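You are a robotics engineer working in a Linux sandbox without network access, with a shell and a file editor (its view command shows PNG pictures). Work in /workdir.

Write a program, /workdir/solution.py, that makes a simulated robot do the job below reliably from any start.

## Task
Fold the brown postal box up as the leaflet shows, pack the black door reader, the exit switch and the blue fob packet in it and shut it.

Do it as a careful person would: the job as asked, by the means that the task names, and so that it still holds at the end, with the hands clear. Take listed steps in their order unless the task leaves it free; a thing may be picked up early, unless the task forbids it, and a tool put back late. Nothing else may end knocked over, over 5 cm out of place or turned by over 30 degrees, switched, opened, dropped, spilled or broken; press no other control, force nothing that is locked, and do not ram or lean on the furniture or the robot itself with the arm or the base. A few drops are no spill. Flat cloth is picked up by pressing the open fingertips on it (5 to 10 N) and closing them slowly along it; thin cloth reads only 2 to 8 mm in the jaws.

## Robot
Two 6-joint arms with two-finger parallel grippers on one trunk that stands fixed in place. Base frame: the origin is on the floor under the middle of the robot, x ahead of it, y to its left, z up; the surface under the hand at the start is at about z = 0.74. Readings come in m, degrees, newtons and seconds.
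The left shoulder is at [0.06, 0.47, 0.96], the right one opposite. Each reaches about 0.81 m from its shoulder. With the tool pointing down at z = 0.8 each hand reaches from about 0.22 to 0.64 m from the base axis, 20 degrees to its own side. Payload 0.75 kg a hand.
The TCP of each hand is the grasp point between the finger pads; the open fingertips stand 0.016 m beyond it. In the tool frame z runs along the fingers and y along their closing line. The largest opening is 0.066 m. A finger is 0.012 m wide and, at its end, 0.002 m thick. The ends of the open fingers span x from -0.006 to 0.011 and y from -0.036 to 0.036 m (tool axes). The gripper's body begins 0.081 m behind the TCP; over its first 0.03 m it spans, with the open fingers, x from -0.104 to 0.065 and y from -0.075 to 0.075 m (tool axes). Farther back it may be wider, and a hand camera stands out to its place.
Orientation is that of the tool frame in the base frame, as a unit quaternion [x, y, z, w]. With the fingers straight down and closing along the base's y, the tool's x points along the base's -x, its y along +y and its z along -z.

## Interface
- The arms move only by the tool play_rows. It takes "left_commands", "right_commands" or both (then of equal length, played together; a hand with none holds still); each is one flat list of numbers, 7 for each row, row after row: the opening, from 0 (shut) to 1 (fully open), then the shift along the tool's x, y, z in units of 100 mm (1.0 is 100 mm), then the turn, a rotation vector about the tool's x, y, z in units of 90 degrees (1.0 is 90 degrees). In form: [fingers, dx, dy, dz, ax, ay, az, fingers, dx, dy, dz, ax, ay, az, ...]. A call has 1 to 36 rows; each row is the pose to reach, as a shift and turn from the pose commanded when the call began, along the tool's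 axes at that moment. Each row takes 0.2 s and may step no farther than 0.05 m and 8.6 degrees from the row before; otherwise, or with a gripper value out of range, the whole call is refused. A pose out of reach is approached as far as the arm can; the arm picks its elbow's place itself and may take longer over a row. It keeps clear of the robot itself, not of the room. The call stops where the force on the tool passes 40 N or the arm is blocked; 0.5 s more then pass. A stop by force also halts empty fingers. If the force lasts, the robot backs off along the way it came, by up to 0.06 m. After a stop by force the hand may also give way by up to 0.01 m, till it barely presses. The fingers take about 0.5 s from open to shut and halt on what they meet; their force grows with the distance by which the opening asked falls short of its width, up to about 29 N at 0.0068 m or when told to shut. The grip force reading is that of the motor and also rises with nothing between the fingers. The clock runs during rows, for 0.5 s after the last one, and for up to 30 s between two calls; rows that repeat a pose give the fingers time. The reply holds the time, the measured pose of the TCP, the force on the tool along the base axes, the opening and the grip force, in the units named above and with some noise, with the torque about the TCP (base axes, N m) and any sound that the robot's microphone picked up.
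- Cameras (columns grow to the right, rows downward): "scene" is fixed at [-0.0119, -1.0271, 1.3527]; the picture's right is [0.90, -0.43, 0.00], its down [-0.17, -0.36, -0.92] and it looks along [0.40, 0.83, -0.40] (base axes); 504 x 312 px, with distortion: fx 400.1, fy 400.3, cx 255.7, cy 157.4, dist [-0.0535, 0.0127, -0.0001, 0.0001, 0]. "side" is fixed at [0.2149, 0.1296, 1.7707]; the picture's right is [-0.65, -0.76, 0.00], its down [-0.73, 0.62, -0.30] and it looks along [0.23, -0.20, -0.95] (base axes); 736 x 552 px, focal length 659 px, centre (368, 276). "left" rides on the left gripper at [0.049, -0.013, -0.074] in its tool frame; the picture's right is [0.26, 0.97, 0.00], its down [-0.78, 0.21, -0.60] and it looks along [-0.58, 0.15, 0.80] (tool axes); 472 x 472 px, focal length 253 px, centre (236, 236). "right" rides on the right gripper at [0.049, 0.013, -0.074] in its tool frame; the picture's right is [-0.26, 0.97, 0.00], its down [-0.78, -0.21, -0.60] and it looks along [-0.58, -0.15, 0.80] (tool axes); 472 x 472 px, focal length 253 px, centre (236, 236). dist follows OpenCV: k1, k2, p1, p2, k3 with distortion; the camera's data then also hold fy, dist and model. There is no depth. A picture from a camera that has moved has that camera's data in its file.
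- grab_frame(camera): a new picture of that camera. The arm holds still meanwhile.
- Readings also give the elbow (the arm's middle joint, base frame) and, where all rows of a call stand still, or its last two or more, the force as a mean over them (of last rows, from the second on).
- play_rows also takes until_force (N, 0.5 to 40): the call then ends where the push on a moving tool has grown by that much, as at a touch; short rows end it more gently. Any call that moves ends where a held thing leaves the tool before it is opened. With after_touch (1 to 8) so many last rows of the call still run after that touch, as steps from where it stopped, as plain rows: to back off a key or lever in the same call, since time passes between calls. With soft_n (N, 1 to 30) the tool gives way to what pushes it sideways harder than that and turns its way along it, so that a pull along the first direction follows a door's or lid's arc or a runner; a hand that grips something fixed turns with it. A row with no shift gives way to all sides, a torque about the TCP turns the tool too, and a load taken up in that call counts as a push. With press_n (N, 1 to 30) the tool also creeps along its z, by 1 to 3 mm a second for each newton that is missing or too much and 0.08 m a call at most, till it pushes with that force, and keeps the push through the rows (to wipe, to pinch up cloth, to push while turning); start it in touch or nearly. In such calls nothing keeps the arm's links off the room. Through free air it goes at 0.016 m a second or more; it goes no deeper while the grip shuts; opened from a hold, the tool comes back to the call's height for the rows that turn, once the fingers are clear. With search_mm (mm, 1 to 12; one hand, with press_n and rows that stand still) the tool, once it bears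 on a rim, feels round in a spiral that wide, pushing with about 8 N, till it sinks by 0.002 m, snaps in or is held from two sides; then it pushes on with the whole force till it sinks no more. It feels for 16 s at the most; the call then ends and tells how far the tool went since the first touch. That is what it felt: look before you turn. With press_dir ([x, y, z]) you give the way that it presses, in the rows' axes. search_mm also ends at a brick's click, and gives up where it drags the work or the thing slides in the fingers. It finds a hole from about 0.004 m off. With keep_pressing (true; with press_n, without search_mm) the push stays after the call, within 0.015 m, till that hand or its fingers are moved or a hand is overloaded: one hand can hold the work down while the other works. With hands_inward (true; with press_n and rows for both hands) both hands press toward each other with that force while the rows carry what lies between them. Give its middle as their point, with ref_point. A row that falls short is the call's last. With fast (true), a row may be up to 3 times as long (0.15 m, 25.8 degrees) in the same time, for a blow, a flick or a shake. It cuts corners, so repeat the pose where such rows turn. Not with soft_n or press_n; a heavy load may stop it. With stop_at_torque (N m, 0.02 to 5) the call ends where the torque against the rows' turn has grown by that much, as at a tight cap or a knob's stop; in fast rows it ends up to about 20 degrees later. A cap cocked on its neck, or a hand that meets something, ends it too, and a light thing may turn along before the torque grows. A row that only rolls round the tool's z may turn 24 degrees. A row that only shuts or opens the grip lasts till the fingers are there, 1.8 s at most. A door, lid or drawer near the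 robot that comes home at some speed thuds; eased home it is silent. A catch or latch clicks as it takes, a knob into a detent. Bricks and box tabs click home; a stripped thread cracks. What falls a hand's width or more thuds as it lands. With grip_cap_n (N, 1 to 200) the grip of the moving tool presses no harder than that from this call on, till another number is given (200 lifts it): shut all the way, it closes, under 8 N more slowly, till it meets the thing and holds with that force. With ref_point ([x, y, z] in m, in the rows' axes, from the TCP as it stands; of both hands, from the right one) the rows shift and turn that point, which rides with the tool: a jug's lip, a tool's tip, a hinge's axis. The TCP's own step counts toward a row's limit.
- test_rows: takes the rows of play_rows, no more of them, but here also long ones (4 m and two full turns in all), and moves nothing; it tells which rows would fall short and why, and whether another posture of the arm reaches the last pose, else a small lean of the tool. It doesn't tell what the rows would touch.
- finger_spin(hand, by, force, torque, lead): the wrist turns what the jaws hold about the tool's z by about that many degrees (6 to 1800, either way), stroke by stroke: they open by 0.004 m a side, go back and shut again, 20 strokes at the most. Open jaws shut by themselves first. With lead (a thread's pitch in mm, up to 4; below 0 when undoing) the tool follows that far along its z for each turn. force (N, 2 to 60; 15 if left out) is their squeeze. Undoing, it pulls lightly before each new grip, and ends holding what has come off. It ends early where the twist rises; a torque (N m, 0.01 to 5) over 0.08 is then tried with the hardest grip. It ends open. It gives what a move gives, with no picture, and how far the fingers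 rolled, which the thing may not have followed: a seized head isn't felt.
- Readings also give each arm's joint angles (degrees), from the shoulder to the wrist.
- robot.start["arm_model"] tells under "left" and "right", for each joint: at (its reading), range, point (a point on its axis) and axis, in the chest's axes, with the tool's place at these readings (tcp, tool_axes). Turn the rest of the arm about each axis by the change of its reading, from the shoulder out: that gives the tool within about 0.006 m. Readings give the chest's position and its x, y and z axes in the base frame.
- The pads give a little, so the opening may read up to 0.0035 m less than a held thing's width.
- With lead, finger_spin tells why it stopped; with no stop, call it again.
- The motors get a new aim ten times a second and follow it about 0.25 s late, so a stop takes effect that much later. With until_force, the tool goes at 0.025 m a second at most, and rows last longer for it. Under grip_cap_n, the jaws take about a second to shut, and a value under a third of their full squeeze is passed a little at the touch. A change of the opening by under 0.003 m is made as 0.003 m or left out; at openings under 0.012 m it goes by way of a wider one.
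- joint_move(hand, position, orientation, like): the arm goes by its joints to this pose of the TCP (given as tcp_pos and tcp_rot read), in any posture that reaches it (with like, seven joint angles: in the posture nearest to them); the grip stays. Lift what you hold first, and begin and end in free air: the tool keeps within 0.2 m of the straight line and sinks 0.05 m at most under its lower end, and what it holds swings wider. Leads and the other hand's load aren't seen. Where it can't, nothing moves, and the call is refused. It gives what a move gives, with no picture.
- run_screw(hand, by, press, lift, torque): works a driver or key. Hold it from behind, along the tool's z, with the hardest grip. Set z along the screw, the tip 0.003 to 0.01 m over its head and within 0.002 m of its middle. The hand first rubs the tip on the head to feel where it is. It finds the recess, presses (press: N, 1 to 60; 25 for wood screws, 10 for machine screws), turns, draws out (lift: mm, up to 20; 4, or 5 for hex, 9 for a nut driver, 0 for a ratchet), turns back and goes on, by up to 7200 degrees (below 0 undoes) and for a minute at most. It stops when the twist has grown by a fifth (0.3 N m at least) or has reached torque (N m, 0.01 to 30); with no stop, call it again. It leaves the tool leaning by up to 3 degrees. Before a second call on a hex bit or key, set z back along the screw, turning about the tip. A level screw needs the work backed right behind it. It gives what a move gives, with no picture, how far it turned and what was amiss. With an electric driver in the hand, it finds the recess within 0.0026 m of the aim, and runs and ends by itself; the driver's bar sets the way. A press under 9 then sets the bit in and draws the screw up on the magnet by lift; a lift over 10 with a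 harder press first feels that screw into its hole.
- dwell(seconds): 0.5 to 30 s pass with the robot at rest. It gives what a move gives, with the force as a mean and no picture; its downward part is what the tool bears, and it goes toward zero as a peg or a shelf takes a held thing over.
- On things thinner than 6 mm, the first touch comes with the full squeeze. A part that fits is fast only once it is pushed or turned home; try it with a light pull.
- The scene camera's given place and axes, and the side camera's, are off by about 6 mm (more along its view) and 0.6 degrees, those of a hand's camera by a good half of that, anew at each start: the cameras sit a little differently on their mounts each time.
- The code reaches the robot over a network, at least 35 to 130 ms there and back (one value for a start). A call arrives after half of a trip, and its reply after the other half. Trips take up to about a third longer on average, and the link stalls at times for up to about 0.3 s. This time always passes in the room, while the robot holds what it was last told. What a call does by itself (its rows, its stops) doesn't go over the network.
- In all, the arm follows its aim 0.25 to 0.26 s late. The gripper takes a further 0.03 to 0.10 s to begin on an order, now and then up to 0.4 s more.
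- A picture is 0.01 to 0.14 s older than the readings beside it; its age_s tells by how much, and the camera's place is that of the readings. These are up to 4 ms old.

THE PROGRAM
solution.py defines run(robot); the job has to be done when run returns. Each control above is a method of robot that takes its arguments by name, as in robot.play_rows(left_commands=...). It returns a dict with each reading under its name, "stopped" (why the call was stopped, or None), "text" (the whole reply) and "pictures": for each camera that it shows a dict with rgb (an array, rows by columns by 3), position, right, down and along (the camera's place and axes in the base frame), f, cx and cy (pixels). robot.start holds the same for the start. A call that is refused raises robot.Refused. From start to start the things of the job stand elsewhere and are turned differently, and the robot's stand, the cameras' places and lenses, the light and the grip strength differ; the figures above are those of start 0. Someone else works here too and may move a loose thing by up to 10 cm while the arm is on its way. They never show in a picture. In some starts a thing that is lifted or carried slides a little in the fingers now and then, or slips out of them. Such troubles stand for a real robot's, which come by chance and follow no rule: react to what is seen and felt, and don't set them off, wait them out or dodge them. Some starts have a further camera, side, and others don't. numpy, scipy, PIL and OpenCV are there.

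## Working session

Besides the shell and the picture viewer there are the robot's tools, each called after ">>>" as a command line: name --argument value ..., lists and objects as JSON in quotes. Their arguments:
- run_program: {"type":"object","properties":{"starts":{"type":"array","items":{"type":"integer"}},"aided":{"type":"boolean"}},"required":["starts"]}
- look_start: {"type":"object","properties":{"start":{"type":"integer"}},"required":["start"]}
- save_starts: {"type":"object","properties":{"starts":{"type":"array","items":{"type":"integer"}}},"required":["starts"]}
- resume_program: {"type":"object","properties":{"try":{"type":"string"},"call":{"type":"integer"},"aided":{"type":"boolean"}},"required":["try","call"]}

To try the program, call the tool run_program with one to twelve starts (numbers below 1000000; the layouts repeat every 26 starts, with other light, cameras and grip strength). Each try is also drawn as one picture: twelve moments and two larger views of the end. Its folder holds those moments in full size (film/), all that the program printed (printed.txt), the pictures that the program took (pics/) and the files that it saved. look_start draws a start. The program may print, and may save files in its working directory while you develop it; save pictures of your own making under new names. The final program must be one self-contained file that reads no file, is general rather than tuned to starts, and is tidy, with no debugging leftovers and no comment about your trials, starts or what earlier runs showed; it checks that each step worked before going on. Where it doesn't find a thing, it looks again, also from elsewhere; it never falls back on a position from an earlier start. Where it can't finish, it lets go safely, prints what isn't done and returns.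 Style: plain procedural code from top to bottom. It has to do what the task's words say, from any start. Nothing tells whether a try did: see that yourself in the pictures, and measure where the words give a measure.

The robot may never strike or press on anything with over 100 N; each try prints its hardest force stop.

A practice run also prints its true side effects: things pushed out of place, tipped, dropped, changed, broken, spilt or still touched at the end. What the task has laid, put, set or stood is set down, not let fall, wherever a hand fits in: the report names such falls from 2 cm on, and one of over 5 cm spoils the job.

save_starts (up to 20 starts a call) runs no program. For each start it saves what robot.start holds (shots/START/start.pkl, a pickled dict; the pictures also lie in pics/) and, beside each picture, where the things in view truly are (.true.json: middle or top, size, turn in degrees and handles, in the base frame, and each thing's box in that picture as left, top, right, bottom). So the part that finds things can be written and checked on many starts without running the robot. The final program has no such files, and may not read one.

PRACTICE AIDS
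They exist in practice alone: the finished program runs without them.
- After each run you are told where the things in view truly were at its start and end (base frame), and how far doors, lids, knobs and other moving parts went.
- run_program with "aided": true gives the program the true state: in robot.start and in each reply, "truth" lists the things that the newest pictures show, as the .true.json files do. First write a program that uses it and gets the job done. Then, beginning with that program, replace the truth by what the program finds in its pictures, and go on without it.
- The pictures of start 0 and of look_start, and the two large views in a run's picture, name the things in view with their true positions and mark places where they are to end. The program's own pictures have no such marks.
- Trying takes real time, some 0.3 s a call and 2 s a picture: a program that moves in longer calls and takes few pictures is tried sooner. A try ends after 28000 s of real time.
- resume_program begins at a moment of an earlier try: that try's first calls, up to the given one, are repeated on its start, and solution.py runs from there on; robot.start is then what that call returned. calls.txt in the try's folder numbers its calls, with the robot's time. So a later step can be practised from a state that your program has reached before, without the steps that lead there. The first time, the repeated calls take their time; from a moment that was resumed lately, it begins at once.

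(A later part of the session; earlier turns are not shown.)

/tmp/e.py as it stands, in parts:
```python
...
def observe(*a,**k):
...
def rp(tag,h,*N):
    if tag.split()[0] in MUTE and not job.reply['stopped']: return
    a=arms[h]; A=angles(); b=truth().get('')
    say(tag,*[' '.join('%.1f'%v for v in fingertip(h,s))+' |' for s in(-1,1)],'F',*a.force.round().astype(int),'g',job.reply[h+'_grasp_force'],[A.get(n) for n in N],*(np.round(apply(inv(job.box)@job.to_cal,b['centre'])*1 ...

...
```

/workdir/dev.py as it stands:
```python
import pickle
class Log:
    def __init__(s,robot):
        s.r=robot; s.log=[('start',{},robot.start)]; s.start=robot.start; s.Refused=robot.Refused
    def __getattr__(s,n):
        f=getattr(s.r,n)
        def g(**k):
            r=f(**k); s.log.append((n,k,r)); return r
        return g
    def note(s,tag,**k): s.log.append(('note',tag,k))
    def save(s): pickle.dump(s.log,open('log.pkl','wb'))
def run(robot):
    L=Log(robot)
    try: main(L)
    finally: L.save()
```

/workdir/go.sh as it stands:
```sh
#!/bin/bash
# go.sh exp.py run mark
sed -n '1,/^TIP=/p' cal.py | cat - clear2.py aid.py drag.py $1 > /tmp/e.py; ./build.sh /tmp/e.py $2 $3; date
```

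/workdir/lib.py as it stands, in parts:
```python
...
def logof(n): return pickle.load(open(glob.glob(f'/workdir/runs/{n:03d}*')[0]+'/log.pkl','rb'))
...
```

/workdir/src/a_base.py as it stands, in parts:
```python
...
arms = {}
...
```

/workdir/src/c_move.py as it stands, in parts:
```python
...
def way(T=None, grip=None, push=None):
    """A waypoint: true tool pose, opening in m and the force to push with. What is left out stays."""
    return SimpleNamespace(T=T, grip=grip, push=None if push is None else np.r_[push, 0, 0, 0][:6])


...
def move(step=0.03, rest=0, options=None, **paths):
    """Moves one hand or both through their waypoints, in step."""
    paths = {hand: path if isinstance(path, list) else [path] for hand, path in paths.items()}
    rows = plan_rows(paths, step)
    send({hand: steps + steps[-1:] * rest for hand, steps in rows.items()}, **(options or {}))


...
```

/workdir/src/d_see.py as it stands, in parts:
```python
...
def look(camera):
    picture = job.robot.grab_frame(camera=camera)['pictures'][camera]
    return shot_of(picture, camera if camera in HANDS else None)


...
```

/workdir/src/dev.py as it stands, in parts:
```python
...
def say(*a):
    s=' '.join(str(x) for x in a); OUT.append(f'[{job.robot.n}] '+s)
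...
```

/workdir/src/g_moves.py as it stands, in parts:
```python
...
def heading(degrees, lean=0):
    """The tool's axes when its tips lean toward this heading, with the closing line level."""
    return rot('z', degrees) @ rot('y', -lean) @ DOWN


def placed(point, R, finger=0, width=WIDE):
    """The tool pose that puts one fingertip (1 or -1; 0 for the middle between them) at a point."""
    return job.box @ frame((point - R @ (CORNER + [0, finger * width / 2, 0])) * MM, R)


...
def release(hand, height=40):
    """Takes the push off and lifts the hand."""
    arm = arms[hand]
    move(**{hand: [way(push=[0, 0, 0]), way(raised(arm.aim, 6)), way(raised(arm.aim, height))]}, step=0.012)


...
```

```bash
cd /workdir; cat src/d_see.py src/e_blank.py src/f_panels.py src/dev.py
```

```text
# ---------------------------------------------------------------- cameras

def camera_pose(picture):
    return frame(picture['position'], squared_up(np.transpose([picture['right'], picture['down'], picture['along']])))


def shot_of(picture, hand=None):
    """A picture together with what is needed to tell where its camera truly was."""
    shot = SimpleNamespace(rgb=picture['rgb'].astype(np.float32), hand=hand, given=camera_pose(picture),
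                           f=picture['f'], centre=np.array([picture['cx'], picture['cy']]),
                           dist=picture.get('dist', np.zeros(5)))
    if hand:
        arm = arms[hand]
        shot.q, shot.width = arm.q.copy(), arm.width
        shot.on_tool = inv(forward(arm, arm.q)[0]) @ shot.given
    return shot


def look(camera):
    picture = job.robot.grab_frame(camera=camera)['pictures'][camera]
    return shot_of(picture, camera if camera in HANDS else None)


def camera_of(shot):
    if not shot.hand:
        return shot.given
    arm = arms[shot.hand]
    return forward(arm, shot.q + arm.offsets)[0] @ shot.on_tool @ nudge(arm.mount)


def pixels(shot, points):
    """Pixel places of points given in the camera's axes."""
    flat = points[..., :2] / np.maximum(points[..., 2:], 1e-3)
    r2 = np.minimum((flat ** 2).sum(-1, keepdims=True), 2)
    return shot.centre + shot.f * flat * (1 + shot.dist[0] * r2 + shot.dist[1] * r2 ** 2)


def sample(image, places):
    """The image's values at these pixel places; NaN outside it."""
    flat = (places - 0.5).astype(np.float32).reshape(-1, 2)
    grid = np.vstack([flat, np.zeros((-len(flat) % 512 + 512, 2), np.float32)]).reshape(-1, 512, 2)
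    values = cv2.remap(image, grid[..., 0], grid[..., 1], cv2.INTER_LINEAR, borderValue=(np.nan,) * 4)
    return values.reshape(-1, *image.shape[2:])[:len(flat)].reshape(places.shape[:-1] + image.shape[2:])


def edge_normals(shot, points, along, outward):
    """Pixel places of edge points and the edges' outward normals in the picture."""
    at = pixels(shot, points)
    tangent = pixels(shot, points + along * 1e-3) - at
    normal = unit(tangent[:, ::-1] * [1, -1] + 1e-9)
    sign = np.sign(((pixels(shot, points + outward * 1e-3) - at) * normal).sum(1))
    return at, normal * np.where(sign < 0, -1, 1)[:, None]


def find_steps(image, at, normal, reach):
    """Along each normal, the offset at which the image falls most, and by how much."""
    steps = np.arange(-reach - 1.5, reach + 1.6, 0.5)
    values = sample(image, at[:, None] + steps[None, :, None] * normal[:, None])
    fall, steps = np.nan_to_num(values[:, :-4] - values[:, 4:]), steps[2:-2]
    best = 1 + np.argmax((fall * (1 - 0.3 * np.abs(steps) / reach))[:, 1:-1], 1)
    a, b, c = (fall[np.arange(len(best)), best + k] for k in (-1, 0, 1))
    offset = steps[best] + 0.5 * np.clip(0.5 * (a - c) / np.minimum(a - 2 * b + c, -1e-9), -1, 1)
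    return offset, np.where((a > 0) & (c > 0), b, 0)


def pixel_rates(shot, points, normal):
    """How far edge points move along their normals in the picture when they shift in the camera's axes."""
    depth = points[:, 2:]
    return shot.f / depth * np.c_[normal, -(normal * points[:, :2]).sum(1) / depth[:, 0]]


def robust_step(J, offset, prior, pull, scale):
    """Least squares that discounts outliers; gives the step and the weights."""
    step = np.zeros(J.shape[1])
    for share in (4, 2, 1.5, 1, 1, 1):
        weight = 1 / (1 + ((offset - J @ step) / (scale * share)) ** 2) ** 2
        step = np.linalg.solve((J.T * weight) @ J / scale ** 2 + prior, (J.T * weight) @ offset / scale ** 2 + pull)
    return step, weight


def fit_camera(shot, image, camera, edges, reaches, least, spread):
    """Fits the camera's pose to model edges. Gives the pose, its information matrix and the points that fit."""
    first, prior = camera, np.diag(1 / np.square(spread))
    for reach in reaches:
        points, along, outward = edges(camera, reach)
        back = inv(camera)
        points, along, outward = apply(back, points), along @ back[:3, :3].T, outward @ back[:3, :3].T
        at, normal = edge_normals(shot, points, along, outward)
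        offset, strength = find_steps(image, at, normal, reach)
        seen = (strength > least) & (points[:, 2] > 0.03)
        rates = pixel_rates(shot, points[seen], normal[seen])
        J = -np.c_[rates, cross(points[seen], rates)]
        scale = 0.5 + reach / 8
        step, weight = robust_step(J, offset[seen], prior, prior @ twist_of(inv(camera) @ first), scale)
        camera = camera @ nudge(step)
    return camera, (J.T * weight) @ J / scale ** 2, int((weight > 0.3).sum())


def finger_edges(width):
    near, far = np.array([8.1, 0.8, 18.4]) * MM, np.array([-1.9, 0.45, 17.4]) * MM
    lines = [(near, near + np.array([5.3, 10.5, -25]) * MM, [1, 0.3, 0.6], np.linspace(0.1, 1, 10)),
             (near, far, [0, -1, 1], np.linspace(0.25, 0.75, 6)),
             (far, far + np.array([-8.8, 2.3, -25]) * MM, [0, -1, 0], np.linspace(0.1, 1, 10))]
    rows = [((a + (b - a) * share + [0, width / 2, 0]) * mirror, unit(b - a) * mirror, unit(out) * mirror)
            for mirror in np.array([[1, 1, 1], [1, -1, 1]]) for a, b, out, shares in lines for share in shares]
    return [np.array(column) for column in zip(*rows)]


def brightness(shot):
    return cv2.GaussianBlur(shot.rgb.max(2), (0, 0), 0.7)


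def sight_fingers(shot):
    """Where the camera sits on the tool, by the open fingertips in its picture."""
    light = brightness(shot)
    image = -np.minimum(light / np.percentile(light, 80), 0.9)
    edges = finger_edges(shot.width)
    camera, information, count = fit_camera(
        shot, image, shot.on_tool @ nudge(arms[shot.hand].mount), lambda camera, reach: edges,
        (20, 12, 6, 3, 2), 0.12, [0.004] * 3 + [0.007] * 3)
    return twist_of(inv(shot.on_tool) @ camera), information, count


# ---------------------------------------------------------------- the flat blank

OUTLINE = [(0, 183), (33, 183), (35, 186), (65, 186), (67, 183), (86, 183), (88.5, 136), (88.5, 129.5), (92.5, 129.5),
           (92.5, 138.5), (127, 138.5), (138, 118), (138, 78.5), (139.5, 78.5), (139.5, -78.5), (138, -78.5),
           (138, -113), (127, -133.5), (90, -133.5), (90, -136), (98, -139), (110, -150), (120, -165), (127.5, -180),
           (127.5, -260.5), (88, -275), (88, -282.5), (82, -283), (71, -322), (0, -322)]
SLOT = [(69, 72.5), (69, 78), (31.5, 78), (31.5, 72.5), (69, 72.5)]


def points_along(corners, spacing=4.0):
    """Points along the longer sides of a clockwise polygon (mm), with their directions and outward normals."""
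    rows = []
    for a, b in zip(np.array(corners[:-1], float), np.array(corners[1:], float)):
        length, (dx, dy) = np.linalg.norm(b - a), unit(b - a)
        if length > 10:
            for s in np.linspace(4, length - 4, int(length / spacing)):
                rows.append(((a[0] + dx * s) * MM, (a[1] + dy * s) * MM, 0, dx, dy, 0, -dy, dx, 0))
    return np.array(rows).reshape(-1, 3, 3)


def blank_edges(camera, reach):
    rows = points_along(OUTLINE)
    if reach < 8:
        rows = np.vstack([rows, points_along(SLOT)])
    points, along, outward = np.vstack([rows, rows * [-1, 1, 1]]).transpose(1, 0, 2)
    points[:, 2] = np.where(((camera[:3, 3] - points) * outward).sum(1) > 0, 0, CARD)
    return points, along, outward


def brownness(shot):
    """High on card, low on the table's top, NaN on the robot's dark parts."""
    light = brightness(shot)
    level = np.percentile(light, 80)
    image = cv2.GaussianBlur((shot.rgb[..., 0] - shot.rgb[..., 1]) / level, (0, 0), 0.7)
    image[cv2.dilate((light < 0.4 * level).astype(np.uint8), np.ones((5, 5), np.uint8)) > 0] = np.nan
    return image


def sight_blank(shot, reaches):
    camera, information, count = fit_camera(
        shot, brownness(shot), inv(job.box) @ camera_of(shot), blank_edges, reaches, 0.1,
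        np.array([0.001] * 3 + [0.004] * 3) * reaches[0])
    return SimpleNamespace(hand=shot.hand, q=shot.q, on_tool=shot.on_tool, camera=camera,
                           information=information, count=count)


def box_frame(x, y, yaw):
    return frame([x, y, TABLE], turn([0, 0, yaw]))


def place_of(T):
    return np.array([T[0, 3], T[1, 3], np.arctan2(T[1, 0], T[0, 0])])


def root_of(information, noise):
    """Square root of an information matrix after this much more noise."""
    blurred = np.linalg.solve(np.eye(6) + information @ np.diag(np.square(noise)), information)
    values, vectors = np.linalg.eigh((blurred + blurred.T) / 2)
    return (vectors * np.sqrt(np.maximum(values, 0))).T


def calibrate(sights, fingers, rough):
    """Fits the joints' zero errors, the hand cameras' mounts and the blank's place to all sights of it."""
    roots = [root_of(s.information, [0.6 * MM] * 3 + [0.002] * 3) for s in sights]
    finger_roots = [root_of(information, [0.4 * MM] * 3 + [0.005] * 3) for _, _, information in fingers]
    spread = np.tile([0.02, 0.015, 0.015, 0.04, 0.04, 0.05] + [0.003] * 3 + [0.005] * 3, 2)

    def errors(values):
        job.box = box_frame(*values[24:])
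        for hand, part in zip(HANDS, values[:24].reshape(2, 12)):
            arms[hand].offsets, arms[hand].mount = part[:6], part[6:]
        parts = [values[:24] / spread, (values[24:] - rough) / [0.01, 0.01, 0.03]]
        parts += [root @ twist_of(inv(job.box @ s.camera) @ camera_of(s)) for s, root in zip(sights, roots)]
        parts += [root @ (arms[hand].mount - mount) for (hand, mount, _), root in zip(fingers, finger_roots)]
        return np.concatenate(parts)

    values = np.concatenate([np.r_[arms[hand].offsets, arms[hand].mount] for hand in HANDS] + [place_of(job.box)])
    for _ in range(3):
        error = errors(values)
        J = np.transpose([(errors(values + 1e-6 * e) - error) / 1e-6 for e in np.eye(27)])
        weight = np.r_[np.ones(27), 1 / (1 + (error[27:] / max(3, 3 * np.median(np.abs(error[27:])))) ** 2)]
        values = values - np.linalg.solve((J.T * weight) @ J, (J.T * weight) @ error)
    error = errors(values)
    take_readings(job.reply)
    for arm in arms.values():
        arm.aim = forward(arm, arm.aim_q + arm.offsets)[0]
    return np.sqrt(np.mean(error[27:] ** 2))


# ---------------------------------------------------------------- the box's panels

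X, Y, Z = np.eye(3)
CREASES = {  # panel: parent, middle of its crease on the flat blank (mm), direction in which it reaches out
    'near side': ('base', (-91.5, 0), -X), 'far side': ('base', (91.5, 0), X),
    'near front ear': ('near side', (-116.5, 78.5), Y), 'far front ear': ('far side', (116.5, 78.5), Y),
    'near back ear': ('near side', (-116.5, -78.5), -Y), 'far back ear': ('far side', (116.5, -78.5), -Y),
    'front wall': ('base', (0, 81.5), Y), 'wall top': ('front wall', (0, 129), Y),
    'inner wall': ('wall top', (0, 136), Y), 'back wall': ('base', (0, -81.5), -Y),
    'lid': ('back wall', (0, -130), -Y), 'lid flap': ('lid', (0, -283), -Y),
    'near wing': ('lid', (-87, -208), -X), 'far wing': ('lid', (87, -208), X)}


def folded(panel, angles):
    """Takes a panel's points from the flat blank to where these fold angles (degrees) put them."""
    if panel == 'base':
        return np.eye(4)
    parent, middle, out = CREASES[panel]
    crease = np.array([*middle, 1.5]) * MM
    return folded(parent, angles) @ hinge(crease, cross(out, Z), np.radians(angles.get(panel, 0)))


import pickle, time
np.set_printoptions(precision=1,suppress=True,linewidth=170)
class Log:
    def __init__(s,robot):
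        s.r=robot; s.log=[('start',{},robot.start)]; s.start=robot.start; s.Refused=robot.Refused; s.n=globals().get('N0',0)
    def __getattr__(s,n):
        f=getattr(s.r,n)
        def g(**k):
            r=f(**k); s.n+=1; s.log.append((n,k,r)); return r
        return g
    def note(s,tag,**k): s.log.append(('note',tag,k))
    def save(s): pickle.dump(s.log,open('log.pkl','wb'))
def truth(r=None):
    return {t['name'].replace('brown postal box','').strip():t for t in (r or job.reply).get('truth',[])}
OUT=[]
def say(*a):
    s=' '.join(str(x) for x in a); OUT.append(f'[{job.robot.n}] '+s)
def mark(tag):
    st=pickle.dumps(({k:v for k,v in vars(job).items() if k not in('robot','reply','shots')},arms))
    job.robot.note('mark',name=tag,n=job.robot.n,state=st); say('MARK',tag)
def restore(robot):
    import base64
    j,a=pickle.loads(base64.b64decode(STATE)); vars(job).update(j); arms.update(a); job.reply=robot.start; job.shots=[]
    for x in arms.values(): x.push=np.r_[x.push,0,0,0][:6]
def run(robot):
    L=Log(robot); job.robot=L
    try:
        if 'STATE' in globals(): restore(L)
        main(L)
    except Exception:
        import traceback; say(traceback.format_exc()); print('EXC')
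    finally:
        L.save(); open('out.txt','w').write('\n'.join(OUT)+'\n')
```

```bash
cd /workdir; cat src/g_moves.py; for f in cal.py clear2.py aid.py drag.py e23.py e24.py e25.py build.sh lib.py tr.py; do echo "### $f"; cat $f; done
```

```text
# ---------------------------------------------------------------- moves round the box (mm, in the box's frame)

CORNER = np.array([8.5, 0, 16.6])
WIDE = JAWS / MM


def heading(degrees, lean=0):
    """The tool's axes when its tips lean toward this heading, with the closing line level."""
    return rot('z', degrees) @ rot('y', -lean) @ DOWN


def placed(point, R, finger=0, width=WIDE):
    """The tool pose that puts one fingertip (1 or -1; 0 for the middle between them) at a point."""
    return job.box @ frame((point - R @ (CORNER + [0, finger * width / 2, 0])) * MM, R)


def reaches(hand, T):
    arm = arms[hand]
    return np.linalg.norm(apply(T, [0, 0, -0.2]) - arm.points[1]) < 0.592


def least_lean(hand, pose_for, start=0):
    """The smallest lean from start on at which the hand reaches the pose that pose_for gives for it."""
    return next((lean for lean in range(start, 56, 2) if reaches(hand, pose_for(lean))), 56)


def raised(T, height):
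    return frame([0, 0, height * MM]) @ T


def on_panel(panel, point, **angles):
    return apply(folded(panel, {**job.angles, **angles}), np.array(point, float) * MM) / MM


def wrench(T, *loads):
    """The force and torque at the TCP that make up these (point, force) pairs."""
    total = np.zeros(6)
    for point, force in loads:
        force = job.box[:3, :3] @ force
        total += np.r_[force, cross(apply(job.box, point * MM) - T[:3, 3], force)]
    return total


def travel(hand, T, grip=None, height=100):
    """Lifts the hand clear, carries it over and lowers it to T."""
    arm, level = arms[hand], TABLE + height * MM
    above = [raised(pose, max(0, level - pose[2, 3]) / MM) for pose in (arm.aim, T)]
    move(**{hand: [way(above[0]), way(above[1], grip), way(T)]}, step=0.04)


def release(hand, height=40):
    """Takes the push off and lifts the hand."""
    arm = arms[hand]
    move(**{hand: [way(push=[0, 0, 0]), way(raised(arm.aim, 6)), way(raised(arm.aim, height))]}, step=0.012)


def park(hand):
    travel(hand, frame([0.33, 0.33 if hand == 'left' else -0.33, 0.95], DOWN))


def bear_down(hand, push_for, load, force):
    """Presses down until the wrist reads this force; gives the load that had to be asked for."""
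    for _ in range(3):
        short = force - arms[hand].force[2]
        if abs(short) < 4:
            break
        load = np.clip(load + 0.7 * short, 2, 32)
        move(**{hand: way(push=push_for(load))})
    return load


def pin(hand, x, y, R, force=20):
    """Holds the card down with the shut fingers."""
    T = placed(np.array([x, y, 3]), R)
    travel(hand, raised(T, 10), 0)
    settle(hand, within=3 * MM, tries=2)
    move(**{hand: [way(T), way(push=-10 * Z)]}, step=0.005)
    bear_down(hand, lambda load: -load * Z, 10, force)


def wait(seconds):
    take_readings(job.robot.dwell(seconds=seconds))


def spanning(inner, outer, R, finger):
    """The tool pose nearest to the axes R with one fingertip at outer and the other at inner."""
    line = finger * unit(outer - inner)
    axis = cross(R[:, 1], line)
    return placed((inner + outer) / 2, turn(axis * np.arcsin(np.linalg.norm(axis)) / (np.linalg.norm(axis) + 1e-9)) @ R)


def fingertip(hand, finger):
    arm = arms[hand]
    return apply(inv(job.box) @ arm.pose, (CORNER + [0, finger * arm.width / MM / 2, 0]) * MM) / MM


def prise(hand, panel, edge, R, length, top=34, press=30, squeeze=10):
    """Bends a flat flap up: one finger holds the card down while the other grips the flap's edge and lifts it."""
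    arm, out = arms[hand], CREASES[panel][2]
    finger, outer = np.sign(R[:, 1] @ out), np.array([*edge, -0.5]) + out * 4.5
    inner = outer - out * WIDE + 3.5 * Z
    T, load = spanning(inner, outer, R, finger), 14
    travel(hand, raised(T, 9), JAWS)
    settle(hand)
    move(**{hand: [way(T), way(push=wrench(T, (inner, -load * Z), (outer, -2 * Z)))]}, step=0.004)
    load = bear_down(hand, lambda load: wrench(T, (inner, -load * Z), (outer, -2 * Z)), load, 24)
    rp('press', hand, panel)
    move(**{hand: way(grip=0)}, rest=5, options=dict(grip_cap_n=squeeze))
    rp('squeeze', hand, panel)
    first, inner, span = arm.pose, fingertip(hand, -finger), arm.width / MM
    arm.aim, arm.aim_q, arm.turned_at = first, arm.q.copy(), arm.q.copy()

    def stage(degrees):
        angle = np.radians(degrees)
        run, rise = span - length * (1 - np.cos(angle)), length * np.sin(angle) - 3
        tilt, width = np.arctan2(rise, run) + 3 / span, np.hypot(run, rise)
        swing = hinge(inner * MM, cross(out, Z), tilt)
        T = job.box @ swing @ frame(out * (width - span) / 2 * MM) @ inv(job.box) @ first
        lift = min(2.5, 12 * angle) * Z - (2 + 14 * tilt) * out
        return way(T, push=wrench(T, (inner, -load * Z), (inner + out * run + Z * rise, lift)))

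    for angles in ([0], [3, 6], [9, 12, 15], np.arange(18, top + 1, 3)):
        load = np.clip(load + 0.6 * (press - arm.force[2]), 8, 32)
        move(**{hand: [stage(angle) for angle in angles]}, step=0.006)
        rp('lifted %.0f' % load, hand, panel)
        if job.reply['stopped'] or arm.width < 0.04:
            break
    else:
        wait(3)
    move(**{hand: way(push=arm.push / 4)})
    move(**{hand: way(grip=JAWS)}, rest=1, options=dict(grip_cap_n=200))
    release(hand)


def sweep(hand, panel, edge, R, top, end=None):
    """Folds a bent flap over with the pad of one finger and holds it there till the crease has set."""
    arm, out = arms[hand], CREASES[panel][2]
    finger, length = np.sign(R[:, 1] @ out), np.subtract(edge, CREASES[panel][1]) @ out[:2]

    def stage(angle):
        axes = folded(panel, {**job.angles, panel: angle})[:3, :3]
        tip = on_panel(end or panel, [*edge, 0], **{panel: angle}) - 9 * (Z if angle < 90 else axes @ out)
        tip[2] = max(tip[2], 2.5)
        push = axes @ (Z * np.interp(angle, [15, 90], [100, 200]) / length - out * np.interp(angle, [30, 70], [7, 0]))
        return placed(tip, R, finger), job.box[:3, :3] @ push

    start = job.angles[panel]
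    T, outward = stage(start)[0], job.box[:3, :3] @ out
    travel(hand, raised(frame(outward * 9 * MM) @ T, 3), JAWS)
    settle(hand, within=2 * MM)
    path = [way(T), way(push=-outward * (7 if start < 45 else 2)), way()]
    path += [way(T, push=push) for T, push in map(stage, np.linspace(start, top, 2 + int((top - start) / 7))[1:])]
    move(**{hand: path}, step=0.006)
    rp('swept', hand, panel)
    for _ in range(4):
        if top > 135:
            reached = 180 - np.degrees(np.arcsin(min(1, (fingertip(hand, finger)[2] - 1.5) / (length - 11))))
            arm.push = arm.push - np.clip(0.45 * (top - reached), -5, 5) * np.r_[0.3 * outward + Z, 0, 0, 0]
            move(**{hand: way()})
            rp('firm %d' % reached, hand, panel)
        wait(1.5)
    rp('held', hand, panel)
    back = [stage(angle)[0] for angle in np.linspace(top, 0.6 * (top - 22), 6)]
    clear = frame(outward * 10 * MM) @ back[-1]
    move(**{hand: [way(T, push=[0, 0, 0]) for T in back] + [way(clear), way(raised(clear, 40))]}, step=0.012)


def fold_ear(hand, ear, top=145):
    """Takes an ear between the fingers and turns it in about its crease, far enough for the crease to set."""
    side, (x, y), out = CREASES[ear]
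    down, way_round = -np.sign(x) * X, np.sign(x * y)
    along = way_round * Y
    on_ear = frame((np.array([x, y, 1.5]) - 16 * down + 35 * out - 2 * along) * MM,
                   np.transpose([along, cross(down, along), down]))

    def stage(angle, tilt=91):
        return job.box @ folded(ear, {side: tilt, ear: angle}) @ on_ear

    first = stage(job.angles[ear], job.angles[side])
    travel(hand, first @ frame([0, 0, -0.03]), 0.03)
    settle(hand, within=3 * MM, tries=1)
    move(**{hand: [way(first), way(grip=4.5 * MM), way()]}, step=0.008)
    rp('forked', hand, ear, side)
    for part in np.array_split(np.linspace(job.angles[ear], top, 13), 3):
        move(**{hand: [way(stage(angle)) for angle in part]})
        rp('turned', hand, ear, side)
    wait(6)
    rp('held', hand, ear, side)
    back = [stage(angle) for angle in np.linspace(top, 0.62 * (top - 15), 6)]
    move(**{hand: [way(T) for T in back] + [way(grip=0.022), way(), way(back[-1] @ frame([0, 0, -0.04]))]}, step=0.012)


def roll_over(hand):
    """Curls the inner wall down over the ears and pinches it to the front wall, so that its tabs take."""
    def stage(front, curl):
        angles = {'front wall': front, 'wall top': max(curl / 2 - 10, curl - 90), 'inner wall': min(curl / 2 + 10, 90)}
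        inner = on_panel('inner wall', [0, 172, 0], **angles)
        tilt = np.interp(curl, [90, 135, 180], [30, 16, 0])
        R = rot('x', -tilt) @ DOWN
        width = min(WIDE, (np.interp(curl, [20, 60, 95], [220, 100, 83]) - inner[1]) / np.cos(np.radians(tilt)))
        press = folded('inner wall', angles)[:3, 2] * np.interp(curl, [20, 60, 150, 180], [2, 5, 5, 0])
        press[1] = min(press[1], np.interp(curl, [20, 90], [-2, -4]))
        return way(placed(inner, R, -1, width) @ frame([0.006, 0, 0]), width * MM, job.box[:3, :3] @ press)

    first = stage(job.angles['front wall'] - 14, 20)
    travel(hand, first.T, JAWS, height=150)
    settle(hand, within=2 * MM, tries=2)
    move(**{hand: [stage(front, 20) for front in np.linspace(job.angles['front wall'], 84, 5)]}, step=0.01)
    rp('upright', hand, 'front wall', 'wall top', 'inner wall')
    for part in np.array_split(np.linspace(30, 180, 21), 7):
        move(**{hand: [stage(np.interp(curl, [60, 150], [84, 90]), curl) for curl in part]}, step=0.005)
        rp('curl %d' % part[-1], hand, 'front wall', 'wall top', 'inner wall', 'far side', 'far front ear')
        if job.reply['stopped']:
            return
    move(**{hand: way(grip=0)}, rest=3)
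    rp('pinched', hand, 'front wall', 'wall top', 'inner wall', 'far side', 'far front ear')
    wait(3)
    rp('held', hand, 'front wall', 'wall top', 'inner wall', 'far side', 'far front ear')
    mark('pinched')
    move(**{hand: [way(push=[0, 0, 0]), way(grip=0.03), way()]})
    rp('open', hand, 'front wall', 'wall top', 'inner wall', 'far side', 'far front ear')
    release(hand, 70)
### cal.py
def az_of(h,p):
    s=arms[h].points[1]; return np.degrees(np.arctan2(p[1]-s[1],p[0]-s[0]))
def calib():
    b=truth()['']['centre']; rough=np.array([b[0],b[1],0]); job.box=box_frame(*rough)
    sights=[];fingers=[]
    move(left=way(frame([0.33,0.33,0.98],DOWN),JAWS),right=way(frame([0.33,-0.33,0.98],DOWN),JAWS))
    views={'left':[(-0.07,0.02,0.2,0,-15,0),(-0.07,0.08,0.11,0,0,-50),(0.03,0.13,0.1,0,0,-110),(0.0,0.1,0.06,10,0,20),(-0.05,-0.05,0.08,10,0,40)],
           'right':[(-0.08,-0.24,0.19,0,-15,40),(-0.1,-0.26,0.10,15,0,20),(-0.03,-0.3,0.08,10,0,110),(-0.1,-0.16,0.07,25,0,-20),(-0.06,-0.18,0.06,25,0,70)]}
    for h in HANDS:
        for i,(x,y,z,lean,pitch,yaw) in enumerate(views[h]):
            p=apply(job.box,[x,y,z]); az=az_of(h,p)
            pose=lambda lean: frame(p,rot('z',az)@rot('y',-lean)@rot('z',yaw-az)@rot('y',-pitch)@DOWN)
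            move(**{h:way(pose(least_lean(h,pose,lean)))},rest=1)
            shot=look(h)
            m,info,n=sight_fingers(shot)
            if n>25: fingers.append((h,m,info))
            s=sight_blank(shot,(40,40,25,15,8,4,3) if i==0 else (20,10,5,3,3)); sights.append(s)
            rms=calibrate(sights,fingers,rough)
            if i==4: say(h,n,m[:3]*1000,s.count,round(rms,2),np.degrees(arms[h].offsets),arms[h].mount[:3]*1000,(place_of(job.box)-rough)*1000,'miss',miss(h)[:3]*1000)
        move(**{h:way(frame([0.33,0.33 if h=='left' else -0.33,0.95],DOWN))})

TIP=np.array([0.003,0,0.0168])
def tip_at(p,R,side=0,w=0):
    """pose with a fingertip at box point p (mm); R in box axes"""
    return job.box@frame(np.array(p)*MM-R@(TIP+[0,side*w/2,0]),R)
def tips(h):
    a=arms[h]; return (apply(inv(job.box)@a.pose,[TIP+[0,s*a.width/2,0] for s in (-1,1)])*1000).round(1).tolist()
def st(tag,h,*names):
    T=truth(); b=T.get('')
    say(tag,tips(h),'w',round(arms[h].width*1000,1),'F',arms[h].force,'g',job.reply[h+'_grasp_force'],{n:T[n]['now'] for n in names if n in T},b and (b['centre'],b['yaw'],b.get('tilt')),job.reply['stopped'] or '',*[l for l in job.reply['text'].split('\n') if 'sound' in l or 'hear' in l])
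def lean(h,p,deg,yaw):
    """tool leaning away from its shoulder by deg, yaw = heading of tool -x; in box axes"""
    az=az_of(h,apply(job.box,np.array(p)*MM))
    return job.box[:3,:3].T@rot('z',az)@rot('y',-deg)@rot('z',yaw-az)@DOWN
def pin(h,p,R,force=8):
    x,y=p
    move(**{h:[way(tip_at([x,y,70],R),0),way(tip_at([x,y,10],R))]}); settle(h,within=2*MM)
    move(step=0.005,**{h:[way(tip_at([x,y,3],R)),way(push=[0,0,-force])]})
### clear2.py

def hand_spheres(hand,w):
    S=[(3-0.07*d,s*(w*500+1+0.21*d),17-d,5+0.27*d) for s in(-1,1) for d in (4,12,22,35,50,68,84)]
    S+=[(0,42,-90,30),(0,-42,-90,30),(0,0,-100,36),(0,0,-135,33),(0,0,-170,33),(0,0,-205,36),(-82,0,-105,30),(-45,0,-115,22),(52,-13 if hand=='left' else 13,-80,19)]
    return np.array(S)*MM
def arm_spheres(hand,q,w):
    a=arms[hand]; T=np.eye(4); P=[]
    for j in range(6):
        P.append(apply(T,a.points[j])); T=T@hinge(a.points[j],a.axes[j],q[j]-a.at[j])
    S=hand_spheres(hand,w); S[:,:3]=apply(T@a.tool,S[:,:3])
    return np.vstack([S,[[*(P[2]+(P[4]-P[2])*t),0.033] for t in np.linspace(0,0.9,7)]])
def gap(qs=None):
    A,B=[arm_spheres(h,(qs or {}).get(h,arms[h].q+arms[h].offsets),arms[h].grip*JAWS) for h in HANDS]
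    return round(1000*(np.linalg.norm(A[:,None,:3]-B[None,:,:3],axis=2)-A[:,None,3]-B[None,:,3]).min())
NAMES={'right':'near','left':'far'}
def angles():
    out={}
    for n,t in truth().items():
        if 'now' in t: out[n.replace('right','near').replace('left','far').replace('lid wing','wing')]=t['now']
    return out
### aid.py
def observe(*a,**k):
    if not hasattr(job,'angles'): job.angles={n:0.0 for n in CREASES}
    job.angles.update({n:v for n,v in angles().items() if n in CREASES})
    P,Q=[],[]
    for n,t in truth().items():
        n=n.replace('right','near').replace('left','far').replace('lid wing','wing')
        if n=='': P.append([0,0]); Q.append(t['centre'][:2])
        if n in('front wall','back wall','near side','far side') or (n in ('lid','lid flap','wall top') and abs(job.angles[CREASES[n][0]])<2 and abs(job.angles['back wall'])<2):
            P.append(np.array(CREASES[n][1])*MM); Q.append(t['pivot'][:2])
    P,Q=np.array(P,float),np.array(Q,float)
    if len(P)<3: say('observe: few',len(P)); return
    p,q=P-P.mean(0),Q-Q.mean(0); yaw=np.arctan2((p[:,0]*q[:,1]-p[:,1]*q[:,0]).sum(),(p*q).sum())
    T=box_frame(*(Q.mean(0)-rot('z',np.degrees(yaw))[:2,:2]@P.mean(0)),yaw)
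    if not hasattr(job,'to_cal'): job.to_cal=job.box@inv(T)
    job.box=job.to_cal@T
def show(tag='',cam=None):
    if cam: job.reply={**job.reply,'truth':job.robot.grab_frame(camera=cam)['truth']}
    observe(); say(tag,place_of(job.box)*[1000,1000,57.3],' '.join(''.join(w[0] for w in k.split())+'=%.0f'%v for k,v in job.angles.items() if abs(v)>1),'t',job.reply['clock'],'gap',gap())
MUTE=set()
def rp(tag,h,*N):
    if tag.split()[0] in MUTE and not job.reply['stopped']: return
    a=arms[h]; A=angles(); b=truth().get('')
    say(tag,*[' '.join('%.1f'%v for v in fingertip(h,s))+' |' for s in(-1,1)],'F',*a.force.round().astype(int),'g',job.reply[h+'_grasp_force'],[A.get(n) for n in N],*(np.round(apply(inv(job.box)@job.to_cal,b['centre'])*1000).astype(int) if b else ''),('gap',gap()) if gap()<15 else '',(job.reply['stopped'] or '')[:90],*[l for l in job.reply['text'].split('\n') if 'sound' in l or 'hear' in l])

def bend(h,panel,edge,az,lean,length,**k):
    for i in range(3):
        prise(h,panel,edge,heading(az,lean),length,**k); show(panel,h)
        if job.angles[panel]>9: return True
    raise Trouble(panel)
### drag.py
def drag(goal):
    spots={'left':(np.array([-20,30,3]),heading(-50,15)),'right':(np.array([-20,-230,3]),heading(40,15))}
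    for h,(p,R) in spots.items(): travel(h,raised(placed(p,R),10),0)
    move(step=0.005,**{h:[way(placed(p,R)),way(push=[0,0,-4])] for h,(p,R) in spots.items()})
    d=unit(goal[:3,3]-job.box[:3,3]); job.box=goal
    move(step=0.008,rest=2,**{h:[way(push=d*5-Z*4),way(placed(p,R))] for h,(p,R) in spots.items()})
    for h in HANDS: rp('dragged',h)
    move(step=0.01,**{h:[way(push=[0,0,0]),way(raised(arms[h].aim,30))] for h in HANDS})
### e23.py
def main(robot):
    MUTE.update(['press','squeeze','lifted','dragged','forked','turned'])
    set_up_arms(robot.start); job.shots=[]; calib(); show('cal','left')
    x=max(0.39,job.box[0,3]-0.095); drag(box_frame(x,x-0.185,0)); show('moved'); mark('moved')
    travel('right',placed(np.array([0,-280,100]),heading(30,10)))
    bend('left','far side',(139.5,0),-90,5,48)
    bend('left','near side',(-139.5,0),-90,5,48)
    park('left'); pin('right',0,-66,heading(65,42)); show('pinned','left'); mark('pinned')
    sweep('left','far side',(139.5,35),heading(-90,18),146,firm=22); show('','left')
    sweep('left','near side',(-139.5,35),heading(-90,18),146,firm=22); show('','left'); mark('sides')
    if min(job.angles['far side'],job.angles['near side'])<80: return
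    MUTE.add('held')
    park('left'); release('right'); pin('right',-20,-265,heading(60,30),14); show('pinned','left'); mark('lidpin')
    for e in ('far front ear','near front ear','near back ear','far back ear'):
        fold_ear('left',e); show('','left')
    mark('ears'); release('right')
    bend('left','inner wall',(0,183),0,0,50,top=45)
    pin('right',5,-58,heading(75,42)); show('pinned','left'); mark('basepin')
    sweep('left','front wall',(0,183),heading(0,0),88,'inner wall'); show('','left'); mark('front')
    roll_over('left'); show('','left'); mark('rolled')
### e24.py
def main(robot):
    MUTE.update(['press','squeeze','lifted','dragged','forked','turned']); observe()
    sweep('left','far side',(139.5,35),heading(-90,18),148); show('','left')
    sweep('left','near side',(-139.5,35),heading(-90,18),148); show('','left'); mark('sides')
    if min(job.angles['far side'],job.angles['near side'])<83: return
    MUTE.add('held')
    park('left'); release('right'); pin('right',-20,-265,heading(60,30),14); show('pinned','left'); mark('lidpin')
    for e in ('far front ear','near front ear','near back ear','far back ear'):
        try: fold_ear('left',e); show('','left')
        except Trouble as t: say(t); aim_at_reading(arms['left'])
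    mark('ears'); release('right')
    bend('left','inner wall',(0,183),0,0,50,top=45)
    pin('right',5,-58,heading(75,42)); show('pinned','left'); mark('basepin')
    sweep('left','front wall',(0,183),heading(0,0),88,'inner wall'); show('','left'); mark('front')
    roll_over('left'); show('','left'); mark('rolled')
### e25.py
def main(robot):
    observe(); h='left'; N=('front wall','wall top','inner wall','far side','near side'); a=arms[h]
    a.aim,a.aim_q=a.pose,a.q.copy()
    for f in (12,18,24,30):
        move(left=way(grip=0,push=job.box[:3,:3]@[0,-4,-f]),rest=2,options=dict(grip_cap_n=14)); rp('down %d'%f,h,*N)
        if job.reply['stopped']: break
    move(left=way(grip=0),rest=3,options=dict(grip_cap_n=200)); rp('hard',h,*N)
    say(job.reply['text'][-300:])
    move(**{h: [way(push=[0, 0, 0]), way(grip=0.03), way()]}); rp('open',h,*N)
    release(h,70); show('','left')
### build.sh
#!/bin/bash
# build.sh exp.py [run_dir mark]
cd /workdir
cat src/[a-z]_*.py > solution.py
if [ -n "$2" ]; then python3 - "$2" "$3" >> solution.py <<'PY'
import pickle,sys,base64
L=pickle.load(open(sys.argv[1]+'/log.pkl','rb'))
m=[r for n,k,r in L if n=='note' and k=='mark' and r['name']==sys.argv[2]][-1]
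print('STATE =',repr(base64.b64encode(m['state']).decode())); print('N0 =',m['n']); print('resume call',m['n'],file=sys.stderr)
PY
fi
cat src/dev.py $1 >> solution.py
python3 -m py_compile solution.py
### lib.py
import pickle,sys,glob
exec(''.join(open(f).read() for f in sorted(glob.glob('/workdir/src/[a-z]_*.py'))))
np.set_printoptions(precision=2,suppress=True,linewidth=190)
def logof(n): return pickle.load(open(glob.glob(f'/workdir/runs/{n:03d}*')[0]+'/log.pkl','rb'))
def state(n,name=None):
    m=[r for k,t,r in logof(n) if k=='note' and t=='mark' and name in(None,r['name'])][-1]
    j,a=pickle.loads(m['state']); vars(job).update(j); arms.update(a)
def shots_of(n):
    out=[]
    for k,a,r in logof(n):
        if k=='note': continue
        if 'left_tcp_pos' in r: take_readings(r)
        if k=='grab_frame':
            c=a['camera']; s=shot_of(r['pictures'][c],c if c in HANDS else None); s.truth=r.get('truth'); s.name=c; out.append(s)
    return out
def canvas(shot,k=3): return cv2.resize(shot.rgb[...,::-1].astype(np.uint8),None,fx=k,fy=k,interpolation=cv2.INTER_CUBIC)
def dots(im,at,k=3,col=(0,0,255),r=1):
    for u,v in at*k:
        if abs(u)<1e4 and abs(v)<1e4: cv2.circle(im,(int(u),int(v)),r,col,-1)
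def rect(s,cam,x0,x1,y0,y1,z,k,grid=10):
    xs=x0+(np.arange(int((x1-x0)*k))+.5)/k; ys=y1-(np.arange(int((y1-y0)*k))+.5)/k
    Xg,Yg=np.meshgrid(xs,ys); uv=(pixels(s,apply(inv(cam),np.stack([Xg,Yg,0*Xg+z],-1)*MM))-.5).astype(np.float32)
    im=cv2.remap(s.rgb[...,::-1].astype(np.uint8),uv[...,0],uv[...,1],cv2.INTER_CUBIC)
    for x in range(int(np.ceil(x0/grid))*grid,int(x1),grid):
        for y in range(int(np.ceil(y0/grid))*grid,int(y1),grid): cv2.circle(im,(int((x-x0)*k),int((y1-y)*k)),2,(0,0,255),-1)
        cv2.putText(im,str(x),(int((x-x0)*k)-14,14),0,.4,(255,255,255))
    for y in range(int(np.ceil(y0/grid))*grid,int(y1),grid): cv2.putText(im,str(y),(0,int((y1-y)*k)+4),0,.4,(255,255,255))
    return im
### tr.py
import pickle,sys,glob
d=sys.argv[1]; a,b=int(sys.argv[2]),int(sys.argv[3]); names=sys.argv[4:]
d=glob.glob(f'runs/{d}*')[0]
L=pickle.load(open(d+'/log.pkl','rb'))
n0=[r['n'] for k,t,r in L if k=='note']
n=int(open(d+'/solution.py').read().split('\nN0 = ')[1].split()[0]) if '\nN0 = ' in open(d+'/solution.py').read() else 0
for k,arg,r in L[1:]:
    if k=='note': continue
    n+=1
    if a<=n<=b:
        A={''.join(w[0] for w in t['name'].replace('brown postal box','').replace('right','near').replace('left','far').replace('lid wing','wing').split()):t.get('now') for t in r.get('truth',[])}
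        print(n,k[:4],[A.get(x) for x in names],r.get('left_wrist_force',''),r.get('left_grip_width',''),(r.get('stopped') or '')[:60])
```

```bash
cd /workdir; ls runs/037_start22 runs/037_start22/pics | head -80; cat runs/037_start22/out.txt | tail -30; cat runs/038*/out.txt; ls start0/pics
```

```text
runs/037_start22:
calls.txt
film
film.png
log.pkl
out.txt
pics
printed.txt
solution.py

runs/037_start22/pics:
084_left.json
084_left.png
102_left.json
102_left.png
118_left.json
118_left.png
126_left.json
126_left.png
137_left.json
137_left.png
148_left.json
148_left.png
159_left.json
159_left.png
175_left.json
175_left.png
182_left.json
182_left.png
194_left.json
194_left.png
212_left.json
212_left.png
[91] firm 146 -53.5 36.1 21.8 | 12.5 37.3 21.7 | F -4 -2 12 g 0.4 [146.8] 6 -2 1 ('gap', 12) 
[92] held -53.5 36.1 21.8 | 12.5 37.3 21.7 | F -5 -1 13 g 0.1 [146.8] 6 -2 1 ('gap', 12) 
[94]  [412.  196.    1.2] ns=87 fs=87 nfe=-13 ffe=-13 nbe=-13 fbe=-13 t 177.4 gap 64
[94] MARK sides
[101] pinned [411.6 196.1   1.4] ns=87 fs=87 nfe=-13 ffe=-13 nbe=-13 fbe=-13 t 189.2 gap 308
[101] MARK lidpin
[110]  [411.5 196.2   1.4] ns=87 fs=85 nfe=-13 ffe=83 nbe=-13 fbe=-13 t 218.5 gap 238
[119]  [412.8 196.2   1.1] ns=86 fs=85 nfe=82 ffe=83 nbe=-13 fbe=-13 t 247.4 gap 236
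[128]  [412.9 196.1   1.1] ns=87 fs=85 nfe=82 ffe=83 nbe=81 fbe=-13 t 276.5 gap 75
[128] the left hand cannot reach [0.5 0.1 0.8]
[128] MARK ears
[143] inner wall [413.8 181.9   0.2] ns=87 fs=85 nfe=82 ffe=83 nbe=81 fbe=-13 iw=18 t 306.7 gap 192
[149] pinned [415.9 182.5   0.3] ns=87 fs=85 nfe=82 ffe=83 nbe=81 fbe=-13 iw=18 t 313.4 gap 51
[149] MARK basepin
[154] swept -5.3 6.6 89.6 | -4.6 72.6 90.2 | F -3 3 1 g 0.0 [78.8] 1 0 1 ('gap', 6) 
[160]  [416.8 183.1   0.2] ns=84 fs=84 nfe=82 ffe=83 nbe=81 fbe=-13 fw=45 wt=2 iw=20 t 337.4 gap 97
[160] MARK front
[164] upright -8.4 78.7 90.3 | -7.5 135.9 57.3 | F -2 2 1 g 0.0 [82.1, 4.9, 23.9] 0 0 1  
[165] curl 45 -7.9 61.1 83.9 | -7.0 118.3 50.9 | F -1 2 3 g 0.1 [90.6, 8.2, 29.8, 82.9, 90.7] 0 0 1  
[166] curl 67 -8.1 53.9 70.7 | -7.8 97.3 46.0 | F -2 4 4 g 0.1 [91.9, 16.4, 42.8, 82.6, 104.1] 0 0 1  
[167] curl 90 -8.6 43.2 57.5 | -8.4 83.8 34.0 | F -1 3 4 g 0.1 [92.0, 39.3, 45.4, 82.4, 104.6] 0 0 1  
[168] curl 112 -6.8 42.5 48.7 | -6.1 82.6 31.2 | F -8 10 20 g 2.4 [91.7, 32.8, 66.8, 82.5, 101.5] 0 -1 1  
[169] curl 135 -5.1 49.4 30.1 | -4.8 83.4 20.2 | F -3 6 8 g 3.7 [90.7, 37.4, 94.9, 84.4, 92.5] 1 -1 1  
[170] curl 157 -4.4 58.3 23.4 | -4.2 83.3 19.9 | F -4 7 11 g 10.2 [89.2, 41.3, 108.3, 85.7, 89.8] 1 -1 1  
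[171] curl 180 -4.0 72.8 19.1 | -3.9 82.7 19.2 | F -7 8 13 g 19.3 [90.6, 53.1, 123.4, 87.5, 90.0] 1 -1 1  
[172] pinched -4.0 74.2 18.6 | -3.9 82.1 18.7 | F -5 8 11 g 31.5 [90.6, 58.1, 121.2, 87.7, 90.0] 1 -1 1  
[173] MARK pinched
[174] open -5.2 61.0 14.3 | -4.8 91.1 14.4 | F -2 0 2 g 0.4 [89.0, 49.3, 111.2, 87.8, 89.5] 1 -1 1  
[176]  [417.8 182.2   0.1] ns=88 fs=87 nfe=85 ffe=85 nbe=81 fbe=-13 fw=52 wt=32 iw=69 t 364.0 gap 55
[176] MARK rolled
[174] down 12 -4.7 74.8 18.3 | -4.6 83.2 18.4 | F 0 4 7 g 14.4 [90.5, 59.4, 120.0, 87.9, 87.9] 0 0 1  
[175] down 18 -4.6 74.9 18.3 | -4.5 83.3 18.4 | F -2 6 16 g 14.8 [90.5, 60.0, 119.4, 87.9, 87.9] 0 0 1  
[176] down 24 -4.5 74.9 15.8 | -4.4 83.5 15.9 | F 1 4 18 g 15.5 [90.5, 60.5, 119.0, 87.9, 87.9] 0 0 1  
[177] down 30 -4.9 75.3 11.7 | -4.7 83.9 11.8 | F 3 2 18 g 15.1 [90.5, 60.7, 118.8, 88.0, 88.0] 0 0 1  
[178] hard -5.0 75.5 11.4 | -4.8 83.6 11.5 | F 4 3 20 g 33.5 [90.5, 60.7, 118.8, 88.0, 88.0] 0 0 1  
[178] rasp_force: 25.6
right_joint angles: [54.0, 63.1, 0.0, 53.0, 32.8, 29.2, -43.2]
right_elbow: [0.233, -0.2319, 1.0432]
left joints allow a turn about the tool's z of: [200.0, -140.0]
chest position: [-0.0004, -0.0002, 0.96]
chest axes: [[1.0, 0.0, 0.0005], [0.0, 1.0, 0.0002], [-0.0005, -0.0002, 1.0]]
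[179] open -5.1 59.0 19.9 | -4.4 89.4 20.0 | F 0 -2 -1 g 0.9 [88.0, 49.3, 104.0, 87.9, 87.9] 0 0 1  
[181]  [417.8 182.1   0.2] ns=88 fs=87 nfe=85 ffe=85 nbe=81 fbe=-13 fw=52 wt=34 iw=70 t 373.1 gap 56
000_left.json
000_left.png
000_right.json
000_right.png
000_scene.json
000_scene.png
000_side.json
000_side.png
```

View /workdir/start0/pics/000_scene.png

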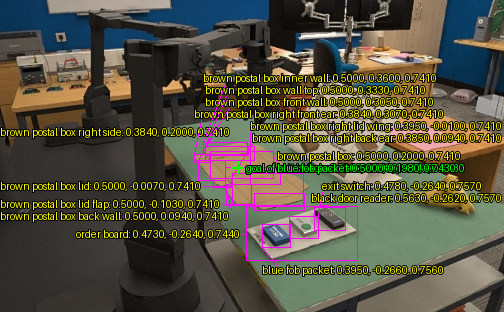

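```bash
cd /workdir; ls runs/038*/ runs/038*/pics runs/038*/film; cat runs/038*/printed.txt | tail -40; python3 - <<'E'
exec(open('lib.py').read())
import json
L=logof(38)
for t in L[-1][2].get('truth',[]) if L[-1][0]!='note' else L[-2][2]['truth']: print(t)
E
```

```text
runs/038_start22/:
calls.txt
film
film.png
log.pkl
out.txt
pics
printed.txt
solution.py

runs/038_start22/film:
00_125s.png
01_140s.png
02_149s.png
03_171s.png
04_194s.png
05_218s.png
06_233s.png
07_262s.png
08_292s.png
09_325s.png
10_344s.png
11_373s.png

runs/038_start22/pics:
219_left.json
219_left.png
{'name': 'brown postal box', 'centre': [0.41, 0.183, 0.741], 'size': [0.183, 0.163, 0.003], 'yaw': -180.0, 'tilt': 0, 'foot_top_z': [0.74, 0.743]}
{'name': 'black door reader', 'centre': [0.512, -0.274, 0.757], 'size': [0.09, 0.044, 0.018], 'yaw': -86.0, 'tilt': 0, 'foot_top_z': [0.748, 0.766]}
{'name': 'brown postal box inside', 'top': [0.41, 0.181, 0.743], 'size': [0.156, 0.126], 'yaw': -180.0}
{'name': 'exit switch', 'centre': [0.427, -0.279, 0.757], 'size': [0.07, 0.044, 0.018], 'yaw': -86.0, 'tilt': 0, 'foot_top_z': [0.748, 0.766]}
{'name': 'blue fob packet', 'centre': [0.344, -0.284, 0.756], 'size': [0.07, 0.045, 0.017], 'yaw': -86.0, 'tilt': 0, 'foot_top_z': [0.748, 0.765]}
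{'name': 'brown postal box back wall', 'centre': [0.41, 0.077, 0.742], 'moves': 'turns', 'axis': [-1.0, 0.0, 0.0], 'pivot': [0.41, 0.101, 0.741], 'now': 0.0, 'shut_open': [90.0, 0.0]}
{'name': 'brown postal box inner wall', 'centre': [0.41, 0.273, 0.796], 'handles': [[0.41, 0.258, 0.802]], 'moves': 'turns', 'axis': [1.0, 0.0, 0.0], 'pivot': [0.41, 0.294, 0.786], 'now': 69.8, 'shut_open': [90.0, 0.0]}
{'name': 'brown postal box wall top', 'centre': [0.41, 0.294, 0.783], 'moves': 'turns', 'axis': [1.0, 0.0, 0.0], 'pivot': [0.41, 0.294, 0.779], 'now': 34.3, 'shut_open': [90.0, 0.0]}
{'name': 'brown postal box right back ear', 'centre': [0.344, 0.1, 0.767], 'handles': [[0.365, 0.097, 0.763]], 'moves': 'turns', 'axis': [-0.04, 0.0, 1.0], 'pivot': [0.318, 0.104, 0.766], 'now': 81.0, 'shut_open': [90.0, 0.0]}
{'name': 'brown postal box front wall', 'centre': [0.41, 0.279, 0.761], 'moves': 'turns', 'axis': [1.0, 0.0, 0.0], 'pivot': [0.41, 0.264, 0.742], 'now': 52.1, 'shut_open': [90.0, 0.0]}
{'name': 'brown postal box left front ear', 'centre': [0.473, 0.263, 0.767], 'handles': [[0.45, 0.265, 0.758]], 'moves': 'turns', 'axis': [0.05, 0.0, 1.0], 'pivot': [0.502, 0.261, 0.766], 'now': 85.3, 'shut_open': [90.0, 0.0]}
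{'name': 'brown postal box left back ear', 'centre': [0.509, 0.078, 0.765], 'handles': [[0.513, 0.058, 0.755]], 'moves': 'turns', 'axis': [-0.05, 0.0, -1.0], 'pivot': [0.503, 0.105, 0.766], 'now': -13.0, 'shut_open': [90.0, 0.0]}
{'name': 'brown postal box right front ear', 'centre': [0.346, 0.263, 0.767], 'handles': [[0.369, 0.265, 0.763]], 'moves': 'turns', 'axis': [0.04, 0.0, -1.0], 'pivot': [0.317, 0.261, 0.766], 'now': 85.4, 'shut_open': [90.0, 0.0]}
{'name': 'brown postal box left side', 'centre': [0.503, 0.183, 0.766], 'moves': 'turns', 'axis': [0.0, -1.0, 0.0], 'pivot': [0.502, 0.183, 0.741], 'now': 87.3, 'shut_open': [90.0, 0.0]}
{'name': 'brown postal box right side', 'centre': [0.317, 0.182, 0.766], 'moves': 'turns', 'axis': [0.0, 1.0, 0.0], 'pivot': [0.319, 0.182, 0.741], 'now': 87.5, 'shut_open': [90.0, 0.0]}
{'name': 'brown postal box lid', 'centre': [0.411, -0.024, 0.742], 'moves': 'turns', 'axis': [-1.0, 0.0, 0.0], 'pivot': [0.41, 0.053, 0.742], 'now': -0.0, 'shut_open': [90.0, 0.0]}
```

View /workdir/runs/037_start22/pics/212_left.png

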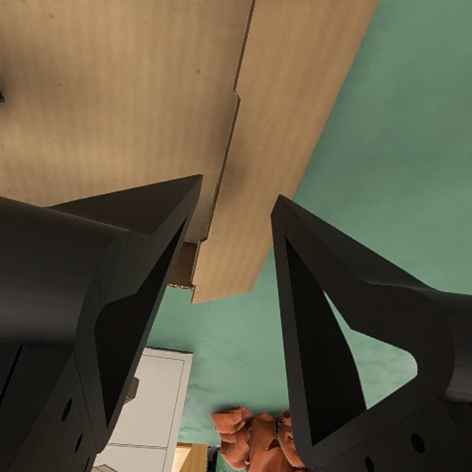

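```bash
cd /workdir; cat > e26.py <<'E'
def main(robot):
    observe(); h='left'; N=('front wall','wall top','inner wall','far side','near side'); a=arms[h]
    look('right'); look('left')
    release('right',8)
    for p,R in (((-45,5,12),heading(80,50)),((-50,20,25),heading(70,42))):
        try:
            move(right=way(placed(np.array(p),R),0.04),rest=1); look('right'); rp('look','right',*N)
        except Trouble as t: say(t)
E
./go.sh e26.py runs/037_start22 pinched
```

```text
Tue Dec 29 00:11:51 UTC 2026resume call 173
```

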